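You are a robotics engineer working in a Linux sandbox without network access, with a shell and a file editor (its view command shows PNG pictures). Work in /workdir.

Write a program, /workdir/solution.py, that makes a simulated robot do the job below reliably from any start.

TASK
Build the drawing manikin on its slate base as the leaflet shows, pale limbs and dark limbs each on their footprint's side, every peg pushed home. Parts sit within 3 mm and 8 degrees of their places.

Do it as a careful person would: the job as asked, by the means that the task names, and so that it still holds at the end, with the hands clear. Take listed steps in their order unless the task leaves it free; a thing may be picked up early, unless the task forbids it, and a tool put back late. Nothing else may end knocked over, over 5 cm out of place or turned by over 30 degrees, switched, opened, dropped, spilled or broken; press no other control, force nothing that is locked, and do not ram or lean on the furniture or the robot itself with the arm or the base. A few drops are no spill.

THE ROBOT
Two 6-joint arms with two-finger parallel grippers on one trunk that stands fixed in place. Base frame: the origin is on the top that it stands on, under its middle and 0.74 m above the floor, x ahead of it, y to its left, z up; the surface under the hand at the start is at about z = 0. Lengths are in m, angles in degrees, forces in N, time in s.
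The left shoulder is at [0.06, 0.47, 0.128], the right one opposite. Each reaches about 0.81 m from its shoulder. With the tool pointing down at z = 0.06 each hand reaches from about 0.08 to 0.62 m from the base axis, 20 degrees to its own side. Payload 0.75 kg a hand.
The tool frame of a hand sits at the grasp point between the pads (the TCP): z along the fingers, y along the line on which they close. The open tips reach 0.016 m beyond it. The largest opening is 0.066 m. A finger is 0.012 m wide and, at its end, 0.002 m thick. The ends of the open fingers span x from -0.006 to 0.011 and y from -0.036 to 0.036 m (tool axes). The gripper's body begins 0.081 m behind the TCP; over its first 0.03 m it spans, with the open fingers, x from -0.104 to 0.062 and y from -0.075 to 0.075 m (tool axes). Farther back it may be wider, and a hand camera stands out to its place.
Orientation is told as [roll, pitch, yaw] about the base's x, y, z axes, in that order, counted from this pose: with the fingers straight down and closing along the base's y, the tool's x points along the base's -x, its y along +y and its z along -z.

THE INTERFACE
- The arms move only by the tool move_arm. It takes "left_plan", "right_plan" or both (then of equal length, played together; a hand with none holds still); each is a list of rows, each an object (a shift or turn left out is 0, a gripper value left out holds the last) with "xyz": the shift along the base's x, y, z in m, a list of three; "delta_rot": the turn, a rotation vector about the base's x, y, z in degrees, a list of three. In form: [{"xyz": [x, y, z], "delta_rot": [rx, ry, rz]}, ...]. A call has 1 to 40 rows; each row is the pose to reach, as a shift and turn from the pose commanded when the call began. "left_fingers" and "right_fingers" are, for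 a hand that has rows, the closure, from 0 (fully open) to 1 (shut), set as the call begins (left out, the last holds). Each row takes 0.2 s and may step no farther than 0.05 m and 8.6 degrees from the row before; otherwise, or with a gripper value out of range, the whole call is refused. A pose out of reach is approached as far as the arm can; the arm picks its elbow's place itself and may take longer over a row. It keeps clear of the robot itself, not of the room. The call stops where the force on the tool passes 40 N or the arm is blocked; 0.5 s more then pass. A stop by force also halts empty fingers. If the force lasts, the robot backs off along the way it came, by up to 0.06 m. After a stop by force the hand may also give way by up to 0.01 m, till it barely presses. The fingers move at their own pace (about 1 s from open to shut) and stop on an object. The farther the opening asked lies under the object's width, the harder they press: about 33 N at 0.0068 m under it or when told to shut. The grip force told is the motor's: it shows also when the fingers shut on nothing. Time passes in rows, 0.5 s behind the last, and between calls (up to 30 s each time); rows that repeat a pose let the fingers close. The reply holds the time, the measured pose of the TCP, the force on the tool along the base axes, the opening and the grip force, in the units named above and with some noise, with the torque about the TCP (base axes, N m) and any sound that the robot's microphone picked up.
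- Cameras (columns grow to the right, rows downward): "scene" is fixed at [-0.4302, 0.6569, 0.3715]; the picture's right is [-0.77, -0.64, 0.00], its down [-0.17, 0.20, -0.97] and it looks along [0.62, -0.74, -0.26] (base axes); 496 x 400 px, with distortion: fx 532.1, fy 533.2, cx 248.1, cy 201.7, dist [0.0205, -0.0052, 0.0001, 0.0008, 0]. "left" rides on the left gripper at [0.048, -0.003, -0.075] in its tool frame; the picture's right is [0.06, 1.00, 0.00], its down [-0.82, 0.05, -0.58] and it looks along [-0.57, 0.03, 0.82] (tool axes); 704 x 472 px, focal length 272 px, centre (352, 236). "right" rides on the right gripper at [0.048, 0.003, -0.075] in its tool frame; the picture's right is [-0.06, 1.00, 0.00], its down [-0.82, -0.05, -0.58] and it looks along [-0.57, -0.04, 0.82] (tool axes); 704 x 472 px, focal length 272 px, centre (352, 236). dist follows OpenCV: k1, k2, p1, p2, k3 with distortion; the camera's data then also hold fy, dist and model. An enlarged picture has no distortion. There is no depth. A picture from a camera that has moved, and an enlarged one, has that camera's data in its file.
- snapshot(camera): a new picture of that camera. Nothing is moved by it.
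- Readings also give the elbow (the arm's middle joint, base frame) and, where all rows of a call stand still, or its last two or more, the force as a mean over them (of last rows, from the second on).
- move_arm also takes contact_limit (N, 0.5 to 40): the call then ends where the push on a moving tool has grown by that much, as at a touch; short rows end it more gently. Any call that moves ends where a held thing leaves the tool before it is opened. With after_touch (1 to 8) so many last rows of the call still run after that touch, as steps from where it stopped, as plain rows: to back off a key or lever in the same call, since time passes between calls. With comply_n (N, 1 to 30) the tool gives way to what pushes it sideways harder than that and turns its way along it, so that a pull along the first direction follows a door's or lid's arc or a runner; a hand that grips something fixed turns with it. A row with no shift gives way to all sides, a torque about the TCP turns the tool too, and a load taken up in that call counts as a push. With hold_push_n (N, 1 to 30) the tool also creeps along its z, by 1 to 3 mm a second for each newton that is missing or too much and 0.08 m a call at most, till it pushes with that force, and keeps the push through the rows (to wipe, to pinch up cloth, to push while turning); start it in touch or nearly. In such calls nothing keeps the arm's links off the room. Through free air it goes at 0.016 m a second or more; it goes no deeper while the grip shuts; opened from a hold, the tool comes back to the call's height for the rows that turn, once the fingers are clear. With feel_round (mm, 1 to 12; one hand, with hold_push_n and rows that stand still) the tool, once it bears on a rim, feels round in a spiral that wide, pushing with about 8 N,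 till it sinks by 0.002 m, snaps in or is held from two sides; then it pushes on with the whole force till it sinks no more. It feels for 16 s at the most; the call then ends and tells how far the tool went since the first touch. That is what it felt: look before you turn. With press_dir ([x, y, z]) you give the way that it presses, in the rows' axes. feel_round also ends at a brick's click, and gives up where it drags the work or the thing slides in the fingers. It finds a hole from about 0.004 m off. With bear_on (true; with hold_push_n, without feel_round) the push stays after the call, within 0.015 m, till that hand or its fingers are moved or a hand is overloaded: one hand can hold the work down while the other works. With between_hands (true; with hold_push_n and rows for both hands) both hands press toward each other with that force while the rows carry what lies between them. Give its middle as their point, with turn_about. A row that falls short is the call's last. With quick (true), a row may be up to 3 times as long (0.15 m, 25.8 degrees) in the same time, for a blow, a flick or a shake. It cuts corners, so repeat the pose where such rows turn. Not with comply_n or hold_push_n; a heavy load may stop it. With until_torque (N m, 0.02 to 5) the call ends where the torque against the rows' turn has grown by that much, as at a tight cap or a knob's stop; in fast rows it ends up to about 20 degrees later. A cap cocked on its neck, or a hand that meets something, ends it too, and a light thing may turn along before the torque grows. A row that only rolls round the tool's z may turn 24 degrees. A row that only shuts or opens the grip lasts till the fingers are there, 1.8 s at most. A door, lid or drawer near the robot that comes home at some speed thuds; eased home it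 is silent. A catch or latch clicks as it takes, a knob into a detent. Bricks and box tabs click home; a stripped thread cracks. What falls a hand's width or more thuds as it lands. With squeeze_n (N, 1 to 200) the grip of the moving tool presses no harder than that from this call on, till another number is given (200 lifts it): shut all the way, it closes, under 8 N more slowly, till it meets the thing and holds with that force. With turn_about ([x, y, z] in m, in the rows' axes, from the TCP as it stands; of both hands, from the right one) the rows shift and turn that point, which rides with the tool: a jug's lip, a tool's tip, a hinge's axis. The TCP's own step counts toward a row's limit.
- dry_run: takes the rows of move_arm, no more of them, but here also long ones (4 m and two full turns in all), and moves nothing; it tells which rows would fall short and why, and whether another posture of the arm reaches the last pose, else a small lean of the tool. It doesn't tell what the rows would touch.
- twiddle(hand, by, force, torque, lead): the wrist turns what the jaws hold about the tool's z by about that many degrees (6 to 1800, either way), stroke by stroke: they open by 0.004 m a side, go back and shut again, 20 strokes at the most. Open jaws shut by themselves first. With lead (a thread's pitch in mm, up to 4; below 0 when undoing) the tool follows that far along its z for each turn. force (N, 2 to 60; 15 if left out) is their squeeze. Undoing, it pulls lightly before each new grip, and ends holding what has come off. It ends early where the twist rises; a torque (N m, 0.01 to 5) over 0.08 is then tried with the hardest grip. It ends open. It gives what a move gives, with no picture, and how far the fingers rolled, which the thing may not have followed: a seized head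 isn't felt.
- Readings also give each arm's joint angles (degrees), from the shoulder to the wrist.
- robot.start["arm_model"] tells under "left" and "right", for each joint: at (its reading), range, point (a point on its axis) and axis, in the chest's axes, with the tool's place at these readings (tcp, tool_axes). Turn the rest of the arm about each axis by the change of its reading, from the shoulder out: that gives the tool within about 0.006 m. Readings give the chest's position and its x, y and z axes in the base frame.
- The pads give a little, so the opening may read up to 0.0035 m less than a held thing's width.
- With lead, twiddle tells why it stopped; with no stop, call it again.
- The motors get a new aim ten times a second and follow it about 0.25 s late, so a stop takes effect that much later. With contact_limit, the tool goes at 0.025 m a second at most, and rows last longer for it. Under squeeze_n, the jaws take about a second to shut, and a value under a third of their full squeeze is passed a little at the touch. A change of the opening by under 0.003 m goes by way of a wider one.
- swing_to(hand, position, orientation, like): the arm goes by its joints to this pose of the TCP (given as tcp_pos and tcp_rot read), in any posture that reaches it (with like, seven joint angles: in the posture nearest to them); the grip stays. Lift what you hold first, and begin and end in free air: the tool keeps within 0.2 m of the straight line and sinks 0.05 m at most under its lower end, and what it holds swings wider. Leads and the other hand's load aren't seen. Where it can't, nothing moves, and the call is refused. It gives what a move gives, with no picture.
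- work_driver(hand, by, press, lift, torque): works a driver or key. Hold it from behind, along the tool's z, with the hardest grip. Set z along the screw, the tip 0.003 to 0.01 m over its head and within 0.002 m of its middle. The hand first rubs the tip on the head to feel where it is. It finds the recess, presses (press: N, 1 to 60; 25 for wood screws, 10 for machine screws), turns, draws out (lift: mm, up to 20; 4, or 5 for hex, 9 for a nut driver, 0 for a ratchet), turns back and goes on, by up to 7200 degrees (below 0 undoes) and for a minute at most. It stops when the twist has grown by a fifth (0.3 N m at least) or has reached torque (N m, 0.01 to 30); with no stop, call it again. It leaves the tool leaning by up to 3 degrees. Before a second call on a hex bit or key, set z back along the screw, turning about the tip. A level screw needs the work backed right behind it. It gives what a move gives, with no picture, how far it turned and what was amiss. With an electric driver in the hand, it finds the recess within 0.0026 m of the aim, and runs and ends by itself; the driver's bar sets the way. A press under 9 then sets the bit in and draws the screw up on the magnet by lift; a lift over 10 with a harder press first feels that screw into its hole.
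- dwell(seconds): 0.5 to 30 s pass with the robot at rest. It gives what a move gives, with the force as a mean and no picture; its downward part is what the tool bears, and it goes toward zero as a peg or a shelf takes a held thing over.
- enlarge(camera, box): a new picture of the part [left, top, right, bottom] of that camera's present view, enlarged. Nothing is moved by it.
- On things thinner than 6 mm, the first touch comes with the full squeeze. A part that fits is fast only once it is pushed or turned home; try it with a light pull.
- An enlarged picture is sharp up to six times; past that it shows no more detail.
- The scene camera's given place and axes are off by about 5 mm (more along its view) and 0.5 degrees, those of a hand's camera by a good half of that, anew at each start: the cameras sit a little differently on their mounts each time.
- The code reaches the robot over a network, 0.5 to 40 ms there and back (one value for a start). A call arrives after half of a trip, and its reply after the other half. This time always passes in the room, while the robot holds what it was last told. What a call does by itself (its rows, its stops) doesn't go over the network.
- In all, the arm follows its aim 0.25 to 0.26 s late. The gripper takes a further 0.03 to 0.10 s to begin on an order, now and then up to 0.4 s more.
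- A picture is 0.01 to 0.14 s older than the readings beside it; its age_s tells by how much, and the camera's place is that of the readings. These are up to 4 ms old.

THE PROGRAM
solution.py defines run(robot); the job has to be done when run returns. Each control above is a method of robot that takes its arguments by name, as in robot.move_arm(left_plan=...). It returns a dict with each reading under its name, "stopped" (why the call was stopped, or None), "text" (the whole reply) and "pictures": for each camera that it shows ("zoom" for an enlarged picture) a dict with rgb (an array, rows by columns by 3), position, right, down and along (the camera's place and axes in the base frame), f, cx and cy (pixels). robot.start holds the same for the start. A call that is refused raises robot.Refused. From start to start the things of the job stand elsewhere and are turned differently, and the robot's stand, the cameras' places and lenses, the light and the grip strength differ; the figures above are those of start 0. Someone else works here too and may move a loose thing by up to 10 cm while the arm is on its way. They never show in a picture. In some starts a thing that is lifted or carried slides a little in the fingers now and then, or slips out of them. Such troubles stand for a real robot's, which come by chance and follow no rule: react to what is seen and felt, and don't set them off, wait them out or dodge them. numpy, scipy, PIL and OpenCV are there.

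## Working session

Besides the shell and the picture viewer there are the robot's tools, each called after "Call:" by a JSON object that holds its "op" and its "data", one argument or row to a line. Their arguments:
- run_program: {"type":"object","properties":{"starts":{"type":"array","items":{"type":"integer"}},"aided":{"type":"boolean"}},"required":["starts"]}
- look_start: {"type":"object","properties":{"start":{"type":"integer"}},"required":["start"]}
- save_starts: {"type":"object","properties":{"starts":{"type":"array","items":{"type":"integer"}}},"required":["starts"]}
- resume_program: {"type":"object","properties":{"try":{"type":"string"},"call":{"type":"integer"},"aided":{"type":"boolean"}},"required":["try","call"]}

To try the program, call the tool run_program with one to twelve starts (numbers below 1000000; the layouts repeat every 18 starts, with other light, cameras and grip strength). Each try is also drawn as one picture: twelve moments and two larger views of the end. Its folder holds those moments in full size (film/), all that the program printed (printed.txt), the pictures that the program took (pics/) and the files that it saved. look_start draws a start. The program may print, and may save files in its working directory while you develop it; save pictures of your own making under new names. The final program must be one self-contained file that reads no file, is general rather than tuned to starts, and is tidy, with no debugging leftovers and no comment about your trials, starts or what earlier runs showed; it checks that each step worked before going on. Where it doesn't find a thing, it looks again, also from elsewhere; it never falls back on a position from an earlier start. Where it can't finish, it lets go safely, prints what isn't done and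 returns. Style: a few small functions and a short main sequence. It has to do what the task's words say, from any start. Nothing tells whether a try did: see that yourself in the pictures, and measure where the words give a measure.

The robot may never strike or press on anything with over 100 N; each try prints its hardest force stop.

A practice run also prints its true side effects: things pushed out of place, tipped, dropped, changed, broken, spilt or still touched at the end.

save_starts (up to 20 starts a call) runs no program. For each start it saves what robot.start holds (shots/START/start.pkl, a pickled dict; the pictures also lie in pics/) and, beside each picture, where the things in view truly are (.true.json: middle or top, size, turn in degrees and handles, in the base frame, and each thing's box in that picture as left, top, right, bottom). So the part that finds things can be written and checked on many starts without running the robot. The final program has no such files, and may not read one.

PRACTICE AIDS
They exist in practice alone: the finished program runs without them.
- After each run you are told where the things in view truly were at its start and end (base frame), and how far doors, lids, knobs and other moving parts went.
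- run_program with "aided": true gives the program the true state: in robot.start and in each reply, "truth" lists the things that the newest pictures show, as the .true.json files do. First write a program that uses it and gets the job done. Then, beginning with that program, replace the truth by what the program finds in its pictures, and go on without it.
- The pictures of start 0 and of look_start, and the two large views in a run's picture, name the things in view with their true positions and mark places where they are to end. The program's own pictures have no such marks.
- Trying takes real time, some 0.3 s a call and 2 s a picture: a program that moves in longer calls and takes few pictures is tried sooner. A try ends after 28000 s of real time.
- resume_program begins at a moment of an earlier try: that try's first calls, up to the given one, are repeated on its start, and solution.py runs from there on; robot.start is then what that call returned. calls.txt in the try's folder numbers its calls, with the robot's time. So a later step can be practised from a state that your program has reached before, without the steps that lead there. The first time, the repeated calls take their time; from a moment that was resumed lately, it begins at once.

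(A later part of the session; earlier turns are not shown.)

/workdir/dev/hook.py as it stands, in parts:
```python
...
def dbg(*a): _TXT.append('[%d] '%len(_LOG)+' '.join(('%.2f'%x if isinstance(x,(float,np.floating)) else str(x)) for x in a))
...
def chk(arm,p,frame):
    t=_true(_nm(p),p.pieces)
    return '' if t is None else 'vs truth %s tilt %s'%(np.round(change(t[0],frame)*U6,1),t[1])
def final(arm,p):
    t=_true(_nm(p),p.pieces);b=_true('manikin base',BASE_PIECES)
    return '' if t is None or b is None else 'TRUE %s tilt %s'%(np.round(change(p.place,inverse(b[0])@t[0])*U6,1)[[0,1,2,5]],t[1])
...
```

Call:
{"op": "run_program", "data": {
  "starts": [9,20],
  "aided": true
}}

```text
start 9: the program ran to its end; ended at 382 s after 306 calls; force stops 0; side effects: doll pelvis is still touched; picture: runs/016_start9/film.png
truly, at the start (base frame, m): manikin base middle [0.154, 0.066, 0.015], turned -99.0 degrees; pale manikin upper arm middle [0.116, 0.267, 0.022], turned 90.0 degrees; pale manikin forearm middle [0.171, 0.193, 0.042], turned -90.0 degrees; pale manikin hand middle [0.061, 0.265, 0.028], turned -90.0 degrees; dark manikin upper arm middle [0.107, -0.186, 0.022], turned -93.0 degrees; dark manikin forearm middle [0.166, -0.116, 0.042], turned -93.0 degrees; dark manikin hand middle [0.052, -0.181, 0.028], turned 87.0 degrees; manikin pelvis middle [0.221, 0.333, 0.039], turned -90.0 degrees; pale manikin foot middle [0.051, 0.198, 0.027], turned -90.0 degrees; pale manikin shin middle [0.186, 0.258, 0.051], turned -90.0 degrees; pale manikin thigh middle [0.236, 0.198, 0.053], turned -90.0 degrees; dark manikin foot middle [0.045, -0.114, 0.027], turned -93.0 degrees; dark manikin shin middle [0.177, -0.181, 0.051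], turned -93.0 degrees; dark manikin thigh middle [0.23, -0.124, 0.053], turned -93.0 degrees; manikin chest middle [0.208, -0.258, 0.045], turned -3.0 degrees; manikin neck middle [0.061, 0.338, 0.023], turned -90.0 degrees
truly, at the end (base frame, m): manikin base middle [0.154, 0.066, 0.015], turned -99.0 degrees; pale manikin upper arm middle [0.116, 0.267, 0.022], turned 90.0 degrees; pale manikin forearm middle [0.171, 0.193, 0.042], turned -90.0 degrees; pale manikin hand middle [0.061, 0.265, 0.028], turned -90.0 degrees; dark manikin upper arm middle [0.107, -0.186, 0.022], turned -93.0 degrees; dark manikin forearm middle [0.166, -0.116, 0.042], turned -93.0 degrees; dark manikin hand middle [0.052, -0.181, 0.028], turned 87.0 degrees; manikin pelvis middle [0.181, 0.071, 0.29], turned -99.0 degrees; pale manikin foot middle [0.147, 0.085, 0.04], turned -99.0 degrees; pale manikin shin middle [0.157, 0.083, 0.09], turned -100.0 degrees; pale manikin thigh middle [0.157, 0.083, 0.167], turned -116.0 degrees; dark manikin foot middle [0.142, 0.051, 0.04], turned -100.0 degrees; dark manikin shin middle [0.152, 0.05, 0.09], turned -86.0 degrees; dark manikin thigh middle [0.152, 0.05, 0.167], turned -87.0 degrees; manikin chest middle [0.208, -0.258, 0.045], turned -3.0 degrees; manikin neck middle [0.06, 0.338, 0.023], turned -90.0 degrees
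Traceback (most recent call last):
  File "solution.py", line 1298, in run
    try: _run(_Proxy(robot))
         ~~~~^^^^^^^^^^^^^^^
  File "solution.py", line 1240, in run
    place(bench, grip)
    ~~~~~^^^^^^^^^^^^^
  File "solution.py", line 1212, in place
    raise Trouble(f"the {part.name} does not go home")
<run_path>.Trouble: the pelvis does not go home

start 20: the program ran to its end; ended at 193 s after 140 calls; force stops 0; side effects: none; picture: runs/016_start20/film.png
truly, at the start (base frame, m): manikin base middle [0.158, -0.058, 0.015], turned -89.0 degrees; pale manikin upper arm middle [0.127, 0.187, 0.022], turned 99.0 degrees; pale manikin forearm middle [0.192, 0.122, 0.042], turned -81.0 degrees; pale manikin hand middle [0.073, 0.176, 0.028], turned -81.0 degrees; dark manikin upper arm middle [0.119, -0.273, 0.022], turned -94.0 degrees; dark manikin forearm middle [0.179, -0.204, 0.042], turned -94.0 degrees; dark manikin hand middle [0.064, -0.267, 0.028], turned 86.0 degrees; manikin pelvis middle [0.22, 0.268, 0.039], turned -81.0 degrees; pale manikin foot middle [0.073, 0.109, 0.027], turned -81.0 degrees; pale manikin shin middle [0.197, 0.189, 0.051], turned -81.0 degrees; pale manikin thigh middle [0.256, 0.137, 0.053], turned -81.0 degrees; dark manikin foot middle [0.059, -0.199, 0.027], turned -94.0 degrees; dark manikin shin middle [0.189, -0.27, 0.051], turned -94.0 degrees; dark manikin thigh middle [0.244, -0.214, 0.053], turned -94.0 degrees; manikin chest middle [0.218, -0.347, 0.045], turned -4.0 degrees; manikin neck middle [0.062, 0.249, 0.023], turned -81.0 degrees
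truly, at the end (base frame, m): manikin base middle [0.158, -0.059, 0.015], turned -89.0 degrees; pale manikin upper arm middle [0.127, 0.187, 0.022], turned 99.0 degrees; pale manikin forearm middle [0.192, 0.122, 0.042], turned -81.0 degrees; pale manikin hand middle [0.073, 0.176, 0.028], turned -81.0 degrees; dark manikin upper arm middle [0.119, -0.273, 0.022], turned -94.0 degrees; dark manikin forearm middle [0.179, -0.204, 0.042], turned -94.0 degrees; dark manikin hand middle [0.064, -0.267, 0.028], turned 86.0 degrees; manikin pelvis middle [0.22, 0.268, 0.039], turned -81.0 degrees; pale manikin foot middle [0.148, -0.042, 0.04], turned -89.0 degrees; pale manikin shin middle [0.158, -0.042, 0.09], turned -91.0 degrees; pale manikin thigh middle [0.256, 0.137, 0.053], turned -81.0 degrees; dark manikin foot middle [0.148, -0.076, 0.04], turned -89.0 degrees; dark manikin shin middle [0.189, -0.27, 0.051], turned -94.0 degrees; dark manikin thigh middle [0.244, -0.214, 0.053], turned -94.0 degrees; manikin chest middle [0.218, -0.347, 0.045], turned -4.0 degrees; manikin neck middle [0.062, 0.249, 0.023], turned -81.0 degrees
Traceback (most recent call last):
  File "solution.py", line 1298, in run
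    try: _run(_Proxy(robot))
         ~~~~^^^^^^^^^^^^^^^
  File "solution.py", line 1239, in run
    grip = take(bench, part)
  File "solution.py", line 1128, in take
    look_at_part(bench, arm, part, (2, 2, 2, 0.2, 0.2, 2))
    ~~~~~~~~~~~~^^^^^^^^^^^^^^^^^^^^^^^^^^^^^^^^^^^^^^^^^^
  File "solution.py", line 1109, in look_at_part
    raise Trouble(f"the {part.name} is not where it was")
<run_path>.Trouble: the dark shin is not where it was
```

```bash
cd /workdir
grep -e offsets runs/016_start9/dbg.txt | tail -1;  grep -e seen -e mount runs/016_start9/dbg.txt | cut -c1-100; sed -n '/===== dark shin/,$p' runs/016_start20/dbg.txt | head -7;  sed -n '/===== pelvis/,$p' runs/016_start9/dbg.txt | head -48 | cut -c1-150; grep -e check runs/016_start9/dbg.txt
```

```text
[35] offsets [154.64  62.84] [-99.99  -0.89   0.09  -0.34  -0.8   -1.8   -0.03  -2.75  -1.99   1.36   6.9    0.8    1.37] 3.63
[6] mount [-3.1   1.57 -2.28  0.19  0.38  0.07] 0.93
[23] mount [ 0.27 -3.09 -2.13 -0.   -0.32 -0.22] 0.94
[42] seen chest 0.89 vs truth [ -5.2  -4.5  -0.2  -0.3   0.2 178.6] tilt 0
[42] seen pelvis 0.26 vs truth [-177.9 -590.    -3.3    0.    -0.    90.4] tilt 0
[42] seen pale thigh 0.39 vs truth [-189.9 -453.    -0.5    0.1    0.    88.8] tilt 0
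[42] seen dark thigh 0.83 vs truth [-2.1 -4.9 -0.2 -0.2 -0.1 93.3] tilt 0
[42] seen head 0.92 
[42] seen dark shin 0.83 vs truth [-3.4 -3.6 -2.1 -0.2 -0.3 90.8] tilt 0
[42] seen dark upper arm 0.88 vs truth [-3.5 -2.4 -2.8 -0.1 -0.  -1.3] tilt 0
[42] seen dark foot 0.89 vs truth [-2.  -0.9 -3.3 -0.1  0.  -0.8] tilt 0
[42] seen dark forearm 0.84 vs truth [-2.4 -1.9 -3.7 -0.1 -0.2 93.4] tilt 0
[42] seen dark hand 0.75 vs truth [-4.  -2.  -2.8  0.1  0.1 -0.4] tilt 0
[49] seen pelvis 0.94 vs truth [  4.6  -3.9   0.8   0.1  -0.2 179.9] tilt 0
[49] seen pale thigh 0.91 vs truth [ 2.5 -4.4  0.3  0.   0.  91.5] tilt 0
[49] seen pale shin 0.89 vs truth [ 2.9 -3.5  0.5  0.4  0.3 90.7] tilt 0
[49] seen pale upper arm 0.91 vs truth [ 3.1 -2.7 -0.   0.  -0.  -0.8] tilt 0
[49] seen pale foot 0.87 vs truth [ 2.6 -1.6  0.1  0.  -0.  -0.8] tilt 0
[49] seen pale forearm 0.88 vs truth [ 2.5 -3.5  0.1  0.  -0.  90.5] tilt 0
[49] seen pale hand 0.88 vs truth [ 3.6 -1.   0.3  0.  -0.1 -0.7] tilt 0
[49] seen neck 0.86 vs truth [ 4.4 -1.4 -0.   0.   0.  89.2] tilt 0
[135] ===== dark shin
[135] costs [(np.float64(0.7), 20), (np.float64(0.8), 25), (np.float64(1.1), 15), (np.float64(1.8), 10)]
[135] grip right 20.00 [ 53.56 -24.01 150.96   6.27  33.55 -15.22] [ 72.79   2.79 114.82   9.24  43.56 -24.57]
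[135] route 0.00 22.00 114.00
[136] route 0.00 22.00 114.00
[138] locate [ 0.55  1.22  0.76 -0.13  0.2  -0.1 ] 0.52 0.88 vs truth [ 3.5 -0.3  0.  -0.1  0.3 98. ] tilt 0
[140] locate [ 0.57  0.23  0.44 -0.03  0.07  0.04] 0.48 0.95 vs truth [ 4.1 -0.1  0.5 -0.1  0.4 98.1] tilt 0
[224] ===== pelvis
[224] costs [(np.float64(1.6), 15), (np.float64(1.6), 15), (np.float64(1.6), 20), (np.float64(1.6), 20)]
[224] grip left 20.00 [-23.82 -17.28 151.89 -28.48  40.76  87.32] [-72.94  -0.74  93.32  -9.42  69.77  28.72]
[224] route 0.00 22.00 114.00
[225] route 0.00 22.00 114.00
[227] locate [ 0.06  0.1   0.48 -0.19 -0.05 -0.94] 0.91 0.98 vs truth [  5.7  -3.8   1.3  -0.    0.1 178.9] tilt 0
[229] locate [ 0.39 -0.23 -0.68  0.02 -0.11  0.21] 0.88 0.99 vs truth [  6.1  -4.1   0.6  -0.2   0.1 179.2] tilt 0
[230] grasp err [ 0.28  0.19  0.67  0.26 -0.26 -0.51]
[231] width 34.20 35.50
[232] route 0.00 22.00 114.00
[234] figure [ 1.64 -0.11  1.19  0.08 -0.05 -0.12] 0.84
[234] held [-0.55  0.01  0.15  0.13 -0.17 -0.12] 0.85
[236] figure [ 0.2   0.34  0.57 -0.03 -0.02 -0.08] 0.84
[236] held [ 0.03  0.08 -0.01 -0.2   0.04 -0.22] 0.85
[237] down [-0.02  0.85 13.23  0.11  0.2  -0.16] 0.00 [0.9, -2.4, 3.9]
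[238] down [ 0.25  0.44  9.93  0.12 -0.28 -0.09] 0.00 [1.1, -1.1, 4.8]
[239] down [-0.08  0.05  7.72  0.14 -0.18 -0.12] 0.00 [0.2, -0.5, 5.0]
[240] down [-0.56  0.22  5.27 -0.2   0.17  0.2 ] 0.00 [3.5, -12.7, 3.1]
[241] down [ 0.49 -0.06  0.95 -0.06 -0.16 -0.09] 0.00 [-0.9, -1.4, 3.9]
[242] down [ 0.47 -0.5  -0.88  0.11  0.2   0.08] 0.00 [-0.3, 1.3, 3.3]
[243] down [ 0.52 -0.57 -0.99  0.18 -0.    0.14] 0.00 [3.2, -6.0, -2.1]
[244] down [-0.42 -0.69 -0.98  0.09  0.1  -0.18] 2.00 [3.4, -10.1, 3.6]
[245] down [-0.08  0.44 -0.95 -0.07 -0.24  0.14] 4.00 [4.3, -9.9, 8.6]
[246] down [ 0.43 -0.86 -1.    0.23  0.27  0.05] 6.00 [-3.0, 6.1, 5.4]
[247] down [-0.13  0.45 -1.06 -0.04 -0.07 -0.12] 8.00 [3.7, -8.4, 14.0]
[248] down [ 0.15 -0.58 -0.89  0.16 -0.1  -0.03] 10.00 [-2.1, 7.7, 12.6]
[249] down [-0.37  1.74 -0.79  0.19  0.08 -0.09] 12.00 [2.3, -10.3, 19.2]
[252] figure [-0.   -0.67 -0.81  0.08 -0.04 -0.06] 0.80
[252] held [-0.07 -0.08  0.03  0.27 -0.53  0.36] 0.83
[254] figure [-0.32 -0.42 -0.81 -0.03  0.04  0.2 ] 0.77
[254] held [ 0.08  0.05 -0.03 -0.17 -0.01 -0.25] 0.84
[255] down [-0.81 -0.09 15.2  -0.05 -0.18 -0.29] 0.00 [-0.2, -0.3, 4.7]
[256] down [ 0.2  -0.02 11.87  0.22  0.16  0.09] 0.00 [-0.2, -0.4, 4.4]
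[257] down [ 0.46 -0.06  8.97  0.15 -0.22 -0.18] 0.00 [4.3, -12.9, 3.9]
[258] down [-0.13  0.05  7.21 -0.09  0.12  0.04] 0.00 [3.4, -12.3, 3.5]
[259] down [ 0.86 -0.41  4.38  0.07 -0.11  0.1 ] 0.00 [-1.3, 2.9, 2.8]
[260] down [-0.22  0.06  0.49 -0.03 -0.1  -0.08] 0.00 [4.2, -11.9, 4.8]
[261] down [-0.13 -1.09  0.65 -0.42 -0.03 -0.07] 0.00 [1.0, -2.4, 8.8]
[262] down [-0.04 -1.09  0.65 -0.42 -0.02  0.12] 2.00 [-2.9, 7.9, 1.3]
[263] down [ 0.17 -0.72  0.62 -0.23 -0.05  0.12] 4.00 [-1.6, 5.9, 4.8]
[264] down [ 0.3  -0.69  0.61 -0.14 -0.16  0.15] 6.00 [-0.5, 2.4, 11.4]
[265] down [ 0.53 -0.45  0.83 -0.29  0.15  0.16] 8.00 [1.5, -3.0, 19.5]
[266] down [ 0.53 -0.45  0.83 -0.29  0.15  0.16] 10.00 [2.9, -4.7, 27.1]
[267] down [ 0.55 -0.56  0.73 -0.31  0.05  0.19] 12.00 [2.3, -8.8, 32.2]
[270] figure [-0.03  0.31  0.48  0.04 -0.06 -0.19] 0.79
[270] held [-0.08 -0.03  0.01  0.12 -0.05  0.17] 0.84
[272] figure [ 0.09  0.21  0.41 -0.02  0.03  0.08] 0.82
[272] held [ 0.07  0.03 -0.03 -0.1   0.08 -0.15] 0.84
[72] check [-0.05  0.51  1.19 -0.29 -0.01 -0.2 ] 0.92 0.63 TRUE [-0.7  0.1 -0.2  0. ] tilt 0
[100] check [-0.09  0.32 -0.37  0.15  0.02 -0.02] 0.84 0.76 TRUE [-0.1  0.4 -0.2 -1. ] tilt 0
[125] check [-0.43  1.13  0.11  0.67  0.35 -0.09] 0.81 0.87 TRUE [-0.3  0.3 -0.2 -1. ] tilt 0
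[151] check [-0.09 -0.84  0.61  0.12 -0.11  0.51] 0.83 0.75 TRUE [-0.9  0.5 -0.2 13. ] tilt 0
[177] check [-0.24  0.26  0.26  0.19  0.09 -0.64] 0.78 0.89 TRUE [ -0.3   0.3   0.8 -17. ] tilt 0
[223] check [ 0.    0.55 -1.76 -1.44  0.13 -0.08] 0.81 0.77 TRUE [-0.9  0.5  0.8 12. ] tilt 0
```

```bash
cd /workdir && ls && wc -l src/*.py dev/*.py && cat mk.sh
```

```text
dev
mk.sh
mont.py
pics
runs
shots
solution.py
src
start0
   121 src/10_geometry.py
    91 src/20_shapes.py
    61 src/25_kit.py
   224 src/30_vision.py
   147 src/35_finding.py
   140 src/40_arm.py
    93 src/50_calibration.py
   167 src/60_planning.py
    55 src/70_bench.py
   144 src/80_job.py
    24 dev/a6.py
    19 dev/a7.py
    11 dev/a8.py
     4 dev/all.py
    19 dev/data.py
    15 dev/e1.py
    11 dev/e2.py
    28 dev/e3.py
    14 dev/e4.py
     9 dev/e5.py
    14 dev/e6.py
    43 dev/env.py
    58 dev/fingerfit.py
    59 dev/hook.py
    30 dev/init1.py
    66 dev/kin.py
    19 dev/kinfit.py
    19 dev/ov.py
    13 dev/plot.py
    23 dev/rect.py
   108 dev/shapefit.py
    43 dev/shapes.py
    33 dev/t_find.py
    21 dev/t_parts.py
    83 dev/vis.py
    69 dev/x1.py
    14 dev/x2.py
    58 dev/x3.py
     9 dev/x4.py
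    31 dev/xlib.py
  2210 total
#!/bin/bash
# ./mk.sh [extra files]: development build with logging hook
cd /workdir; cat src/*.py "$@" dev/hook.py > solution.py; python3 -c "import solution"
```

```bash
cd /workdir && cat src/10_geometry.py src/20_shapes.py src/25_kit.py
```

```text
"""Builds the drawing manikin on its slate base, part by part, guided by the hand cameras."""
from functools import cached_property

import cv2
import numpy as np
from scipy.interpolate import CubicSpline
from scipy.ndimage import gaussian_filter1d, maximum_filter1d
from scipy.optimize import least_squares
from scipy.spatial import ConvexHull
from scipy.spatial.transform import Rotation

MM = 0.001
DEG = np.pi / 180
MM_DEG = np.repeat([MM, DEG], 3)
SIDES = {"left": 1.0, "right": -1.0}


class Trouble(Exception):
    """A step did not work out."""


# ---------------------------------------------------------------- geometry

def pose(rotation=np.eye(3), position=(0, 0, 0)):
    frame = np.eye(4)
    frame[:3, :3], frame[:3, 3] = rotation, position
    return frame


def shift(x=0.0, y=0.0, z=0.0):
    return pose(position=(x, y, z))


def turn(x=0.0, y=0.0, z=0.0):
    return pose(cv2.Rodrigues(np.array([x, y, z], float))[0])


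def nudge(six):
    """A small motion from three shifts and a rotation vector."""
    return pose(turn(*six[3:])[:3, :3], six[:3])


def inverse(frame):
    return pose(frame[:3, :3].T, -frame[:3, :3].T @ frame[:3, 3])


def apply(frame, points):
    return np.asarray(points) @ frame[:3, :3].T + frame[:3, 3]


def change(start, end):
    """Shift and rotation vector that lead from one pose to another."""
    rotation = Rotation.from_matrix(end[:3, :3] @ start[:3, :3].T)
    return np.r_[end[:3, 3] - start[:3, 3], rotation.as_rotvec()]


def changed(start, six):
    return pose(turn(*six[3:])[:3, :3] @ start[:3, :3], start[:3, 3] + six[:3])


def distance(one, other):
    return np.linalg.norm(one[:3, 3] - other[:3, 3])


def yaw_of(frame):
    return np.arctan2(frame[1, 0], frame[0, 0])


def levelled(frame, height):
    return shift(*frame[:2, 3], height) @ turn(z=yaw_of(frame))


def tool_pose(position, heading, tilt):
    """The fingers lean by tilt from straight down toward the heading; the camera is below."""
    return shift(*position) @ turn(z=heading) @ turn(y=np.pi - tilt)


# ---------------------------------------------------------------- arm kinematics

UPPER_ARM = np.array([0.05955, 0.0, 0.3])
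FOREARM, WRIST_TO_TCP = 0.3, 0.1998
JOINT_RANGE = np.radians([[-170, -100, 20, -170, 12, -170], [170, 67, 172, 170, 122, 170]])


def shoulder(side):
    return np.array([0.06, 0.47 * SIDES[side], 0.128])


def forward(side, q):
    elbow = shift(*shoulder(side)) @ turn(z=q[0]) @ turn(y=q[1]) @ shift(*UPPER_ARM)
    wrist = elbow @ turn(y=q[2] - np.pi / 2) @ shift(FOREARM) @ turn(x=q[3]) @ turn(y=q[4])
    return wrist @ turn(x=q[5]) @ shift(WRIST_TO_TCP) @ turn(y=np.pi / 2)


def wrist_radius(q):
    """How far the wrist stands out from the axis of the arm's waist."""
    return UPPER_ARM @ [np.cos(q[1]), 0, np.sin(q[1])] + FOREARM * np.sin(q[1] + q[2])


def jacobian(side, q, held=np.eye(4)):
    """How a frame that rides on the tool shifts and turns with each joint."""
    here = forward(side, q) @ held
    return np.stack([change(here, forward(side, q + d) @ held) for d in 1e-4 * np.eye(6)], 1) / 1e-4


def joints_for(side, tool):
    """Joint angles, elbow up, for a pose of the tool; the elbow is straight if it is too far."""
    x, y, z = tool[:3, 3] - WRIST_TO_TCP * tool[:3, 2] - shoulder(side)
    reach, upper = np.linalg.norm([x, y, z]), np.linalg.norm(UPPER_ARM)
    crank = np.arctan2(UPPER_ARM[0], UPPER_ARM[2])
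    cosines = [(upper**2 + reach**2 - FOREARM**2) / (2 * upper * reach),
               (upper**2 + FOREARM**2 - reach**2) / (2 * upper * FOREARM)]
    at_shoulder, at_elbow = np.arccos(np.clip(cosines, -1, 1))
    waist = np.arctan2(y, x)
    lift = np.arctan2(np.hypot(x, y), z) - at_shoulder - crank
    bend = np.pi - at_elbow + crank
    m = (turn(z=waist) @ turn(y=lift + bend - np.pi / 2)).T @ tool @ turn(y=-np.pi / 2)
    return np.array([waist, lift, bend, np.arctan2(m[1, 0], -m[2, 0]),
                     np.arccos(np.clip(m[0, 0], -1, 1)), np.arctan2(m[0, 1], m[0, 2])])


# ---------------------------------------------------------------- shapes of the kit
# A shape is a list of convex pieces, each a cloud of points. Measures are given in mm.
# A part's origin is the mouth of its socket, with z up and x toward the dark side.

_ANGLES = np.linspace(0, 2 * np.pi, 48, endpoint=False)
ROUND = np.stack([np.cos(_ANGLES), np.sin(_ANGLES)], 1)
SQUARE = np.array([[1.0, 1.0], [-1.0, 1.0], [-1.0, -1.0], [1.0, -1.0]])


def loft(z, rx, ry=None, x=0, y=0, section=ROUND, smooth=False):
    """Rings of the given half widths and centres, stacked along z."""
    rings = np.stack(np.broadcast_arrays(z, rx, rx if ry is None else ry, x, y), 1).astype(float)
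    if smooth:
        count = len(rings)
        rings = CubicSpline(np.arange(count), rings)(np.linspace(0, count - 1, 3 * count - 2))
    xy = rings[:, None, 1:3] * section + rings[:, None, 3:5]
    return np.dstack([xy, np.repeat(rings[:, :1], len(section), 1)]).reshape(-1, 3) * MM


def barrel(*args, **kwargs):
    return loft(*args, **kwargs, smooth=True)


def ball(z, radius, bottom, top, x=0):
    """A ball that is cut off flat below and above."""
    ends = np.arcsin(np.clip(np.array([bottom - z, top - z]) / radius, -1, 1))
    latitude = np.linspace(*ends, 15)
    return loft(z + radius * np.sin(latitude), radius * np.cos(latitude), x=x)


def slab(half_x, half_y, bottom, top, rounding):
    corners = loft([bottom + rounding, top - rounding], half_x - rounding, half_y - rounding,
                   section=SQUARE)
    bead = ball(0, rounding, -rounding, rounding)[::2]
    outward = np.sign(corners - corners.mean(0))
    return np.vstack([c + bead[(bead * o > -1e-9).all(1)] for c, o in zip(corners, outward)])


def peg(z, x=0, length=10.5, section=ROUND):
    return loft([z, z + length - 1.3, z + length], [3, 3, 1.68], x=x, section=section)


_SHIN = barrel([0, 11.9, 25.8, 39.6, 52.4, 58.6, 62.1],
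               [6.67, 7.66, 9.57, 11.05, 10.64, 9.47, 7.69]).reshape(-1, len(ROUND), 3)
SHAPES = {
    "foot": [barrel([0, 2.9, 7.2, 10.6, 15], [9.5, 10, 9.9, 8.95, 7.3],
                    [22.4, 23.25, 20.8, 14.65, 6.9], y=[-10.2, -9.9, -8.2, -3, 0.4]),
             ball(20.1, 8.45, 13.2, 26), peg(26)],
    "shin": [np.vstack(_SHIN[:4]), np.vstack(_SHIN[3:6]), np.vstack(_SHIN[5:]),
             ball(67.55, 9.2, 60, 74), peg(74)],
    "thigh": [barrel([0, 10, 25.1, 41.8, 55.3, 60.7, 64.1],
                     [8.33, 10.34, 12.41, 13.74, 13.07, 11.72, 9.63]),
              ball(70.3, 10.92, 61.5, 78), peg(78)],
    "pelvis": [barrel([0, 6.85, 16, 24.1, 30.2], [28, 29.84, 28.65, 24.07, 17.2],
                      [14.4, 17.2, 17.7, 15.75, 12.5]),
               ball(39.2, 15.43, 26.8, 50), peg(50, section=SQUARE)],
    "chest": [barrel([0, 14, 30.1, 45, 53, 59.1, 62.7],
                     [15.94, 22.04, 27.31, 28.37, 27.22, 18.45, 6.07],
                     [12.24, 15.58, 18.88, 18.31, 16.41, 12, 6.05]),
              slab(53, 7, 32, 40, 3.1), peg(62),
              peg(40, 43, 15.3, SQUARE), peg(40, -43, 15.3, SQUARE)],
    "neck": [barrel([0, 4.7, 12.2, 18], [7.61, 9.13, 8.71, 6.95]), peg(18)],
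    "head": [barrel([0, 8.1, 17.7, 28.6, 36.65, 42.2, 44.3],
                    [7.13, 11.92, 14.87, 16.01, 13.51, 8.21, 0.5])],
    "upper arm": [ball(9, 12, 0, 21),
                  barrel([9, 16.3, 25.7, 37.2, 46.9], [7.2, 8.64, 8.93, 7.98, 6.17],
                         y=9)[:, [2, 0, 1]],
                  ball(9, 9.47, 0, 15.5, x=54), peg(15.5, 54)],
    "forearm": [barrel([0, 8.35, 18.7, 32.1, 46], [7, 8.67, 8.7, 7.23, 5.74]),
                ball(50.8, 7.45, 44.8, 56), peg(56)],
    "hand": [barrel([0, 8.3, 17.6, 28.2, 34.7, 38.1], [6.05, 9.67, 10.92, 10.03, 6.81, 2.94],
                    [6.07, 6.62, 5.93, 4.31, 3.13, 1.89]),
             barrel([9, 16.1, 23], [3.24, 2.63, 2.03], x=[6.24, 12.07, 13.59])],
}
BASE_PIECES = [(slab(64.8, 54.9, 0, 22.1, 3.2), "slate"),
               (loft([22.2], 12.6, 26.25, x=-17, y=-10), "print"),
               (loft([22.2], 12.6, 26.25, x=17, y=-10), "print"),
               (peg(22, -17, 8.1, SQUARE), "pale"), (peg(22, 17, 8.1, SQUARE), "dark")]
MAT_TOP = 9 * MM

# One finger in the tool's frame, with y counted from half the opening.
FINGER_BLADE = MM * np.array([[8.84, 0, 16.44], [-0.98, -0.1, 16.18], [8.62, 1.59, 17.09],
                              [-22.17, 5.83, -41.46], [19.08, 25.22, -35.99], [19.4, 7.9, -36]])
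FINGER_KNUCKLE = loft([7, 38], 9, 15, x=14, y=-50)[:, [0, 2, 1]]


def finger_pieces(width, pieces=(FINGER_BLADE, FINGER_KNUCKLE)):
    return [((piece + [0, width / 2, 0]) * [1, side, 1], "finger")
            for piece in pieces for side in (1, -1)]


# ---------------------------------------------------------------- the parts and their places

# The leaflet's order: each kind with the place of its socket on the dark side (x, z in mm).
LEAFLET = [("foot", 17, 22), ("shin", 17, 48), ("thigh", 17, 122), ("pelvis", 0, 200),
           ("chest", 0, 250), ("neck", 0, 312), ("head", 0, 330), ("upper arm", 43, 290),
           ("forearm", 97, 305.5), ("hand", 97, 361.5)]
ROUND_KINDS = ("shin", "thigh", "neck", "head", "forearm")


class Part:
    """One part: its shape, its place on the base, and where it was last seen lying loose."""

    def __init__(self, kind, tone, place):
        self.kind, self.tone, self.place = kind, tone, place
        self.name = f"{tone} {kind}" if place[0, 3] else kind
        self.pieces = [(cloud, tone) for cloud in SHAPES[kind]]
        self.coarse = [cloud if len(cloud) < 50 else cloud[::3] for cloud in SHAPES[kind]]
        self.cloud = np.vstack(self.coarse)
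        volumes = [ConvexHull(cloud).volume for cloud in self.coarse]
        self.volume = sum(volumes)
        self.middle = np.average([cloud.mean(0) for cloud in self.coarse], 0, volumes)
        self.round = kind in ROUND_KINDS
        self.peg_length = {"foot": 8, "upper arm": 15.3}.get(kind, 10.5) * MM
        self.pose, self.home = None, False

    def alike(self, step=15 * DEG):
        """The turns about its axis after which it looks the same."""
        if not self.round:
            step = np.pi if self.kind in ("pelvis", "chest") else 2 * np.pi
        return [turn(z=angle) for angle in np.arange(0, 2 * np.pi - 1e-6, step)]

    def apart(self, one, other):
        """How far its points lie from each other in two poses, at most."""
        points = self.cloud[::7] * ([0, 0, 1] if self.round else 1)
        return min(np.linalg.norm(apply(one @ twist, points) - apply(other, points), axis=1).max()
                   for twist in self.alike(2 * np.pi))

    def lying(self):
        """The ways in which it can lie on a level surface at height zero."""
        faces = ConvexHull(self.cloud).equations
        down, depth = faces[:, :3], -faces @ np.r_[self.middle, 1]
        ways, known = [], [np.array([0, 0, -1.0])]
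        for i in np.argsort(depth):
            steady = depth[i] <= min(2.2 * depth.min(), depth[down @ down[i] > 0.9].min())
            if steady and (np.array(known) @ down[i]).max() < 0.9:
                known += [apply(twist, down[i]) for twist in self.alike()]
                tipped = Rotation.align_vectors([0, 0, -1], down[i])[0].as_matrix()
                ways.append(pose(tipped, (0, 0, -faces[i, 3])))
        return ways


def kit():
    parts = []
    for kind, x, z in LEAFLET:
        outward = np.pi if kind in ("upper arm", "hand") else 0
        parts.append(Part(kind, "pale", shift(-x * MM, 0, z * MM) @ turn(z=outward)))
        if x:
            parts.append(Part(kind, "dark", shift(x * MM, 0, z * MM)))
    return parts
```

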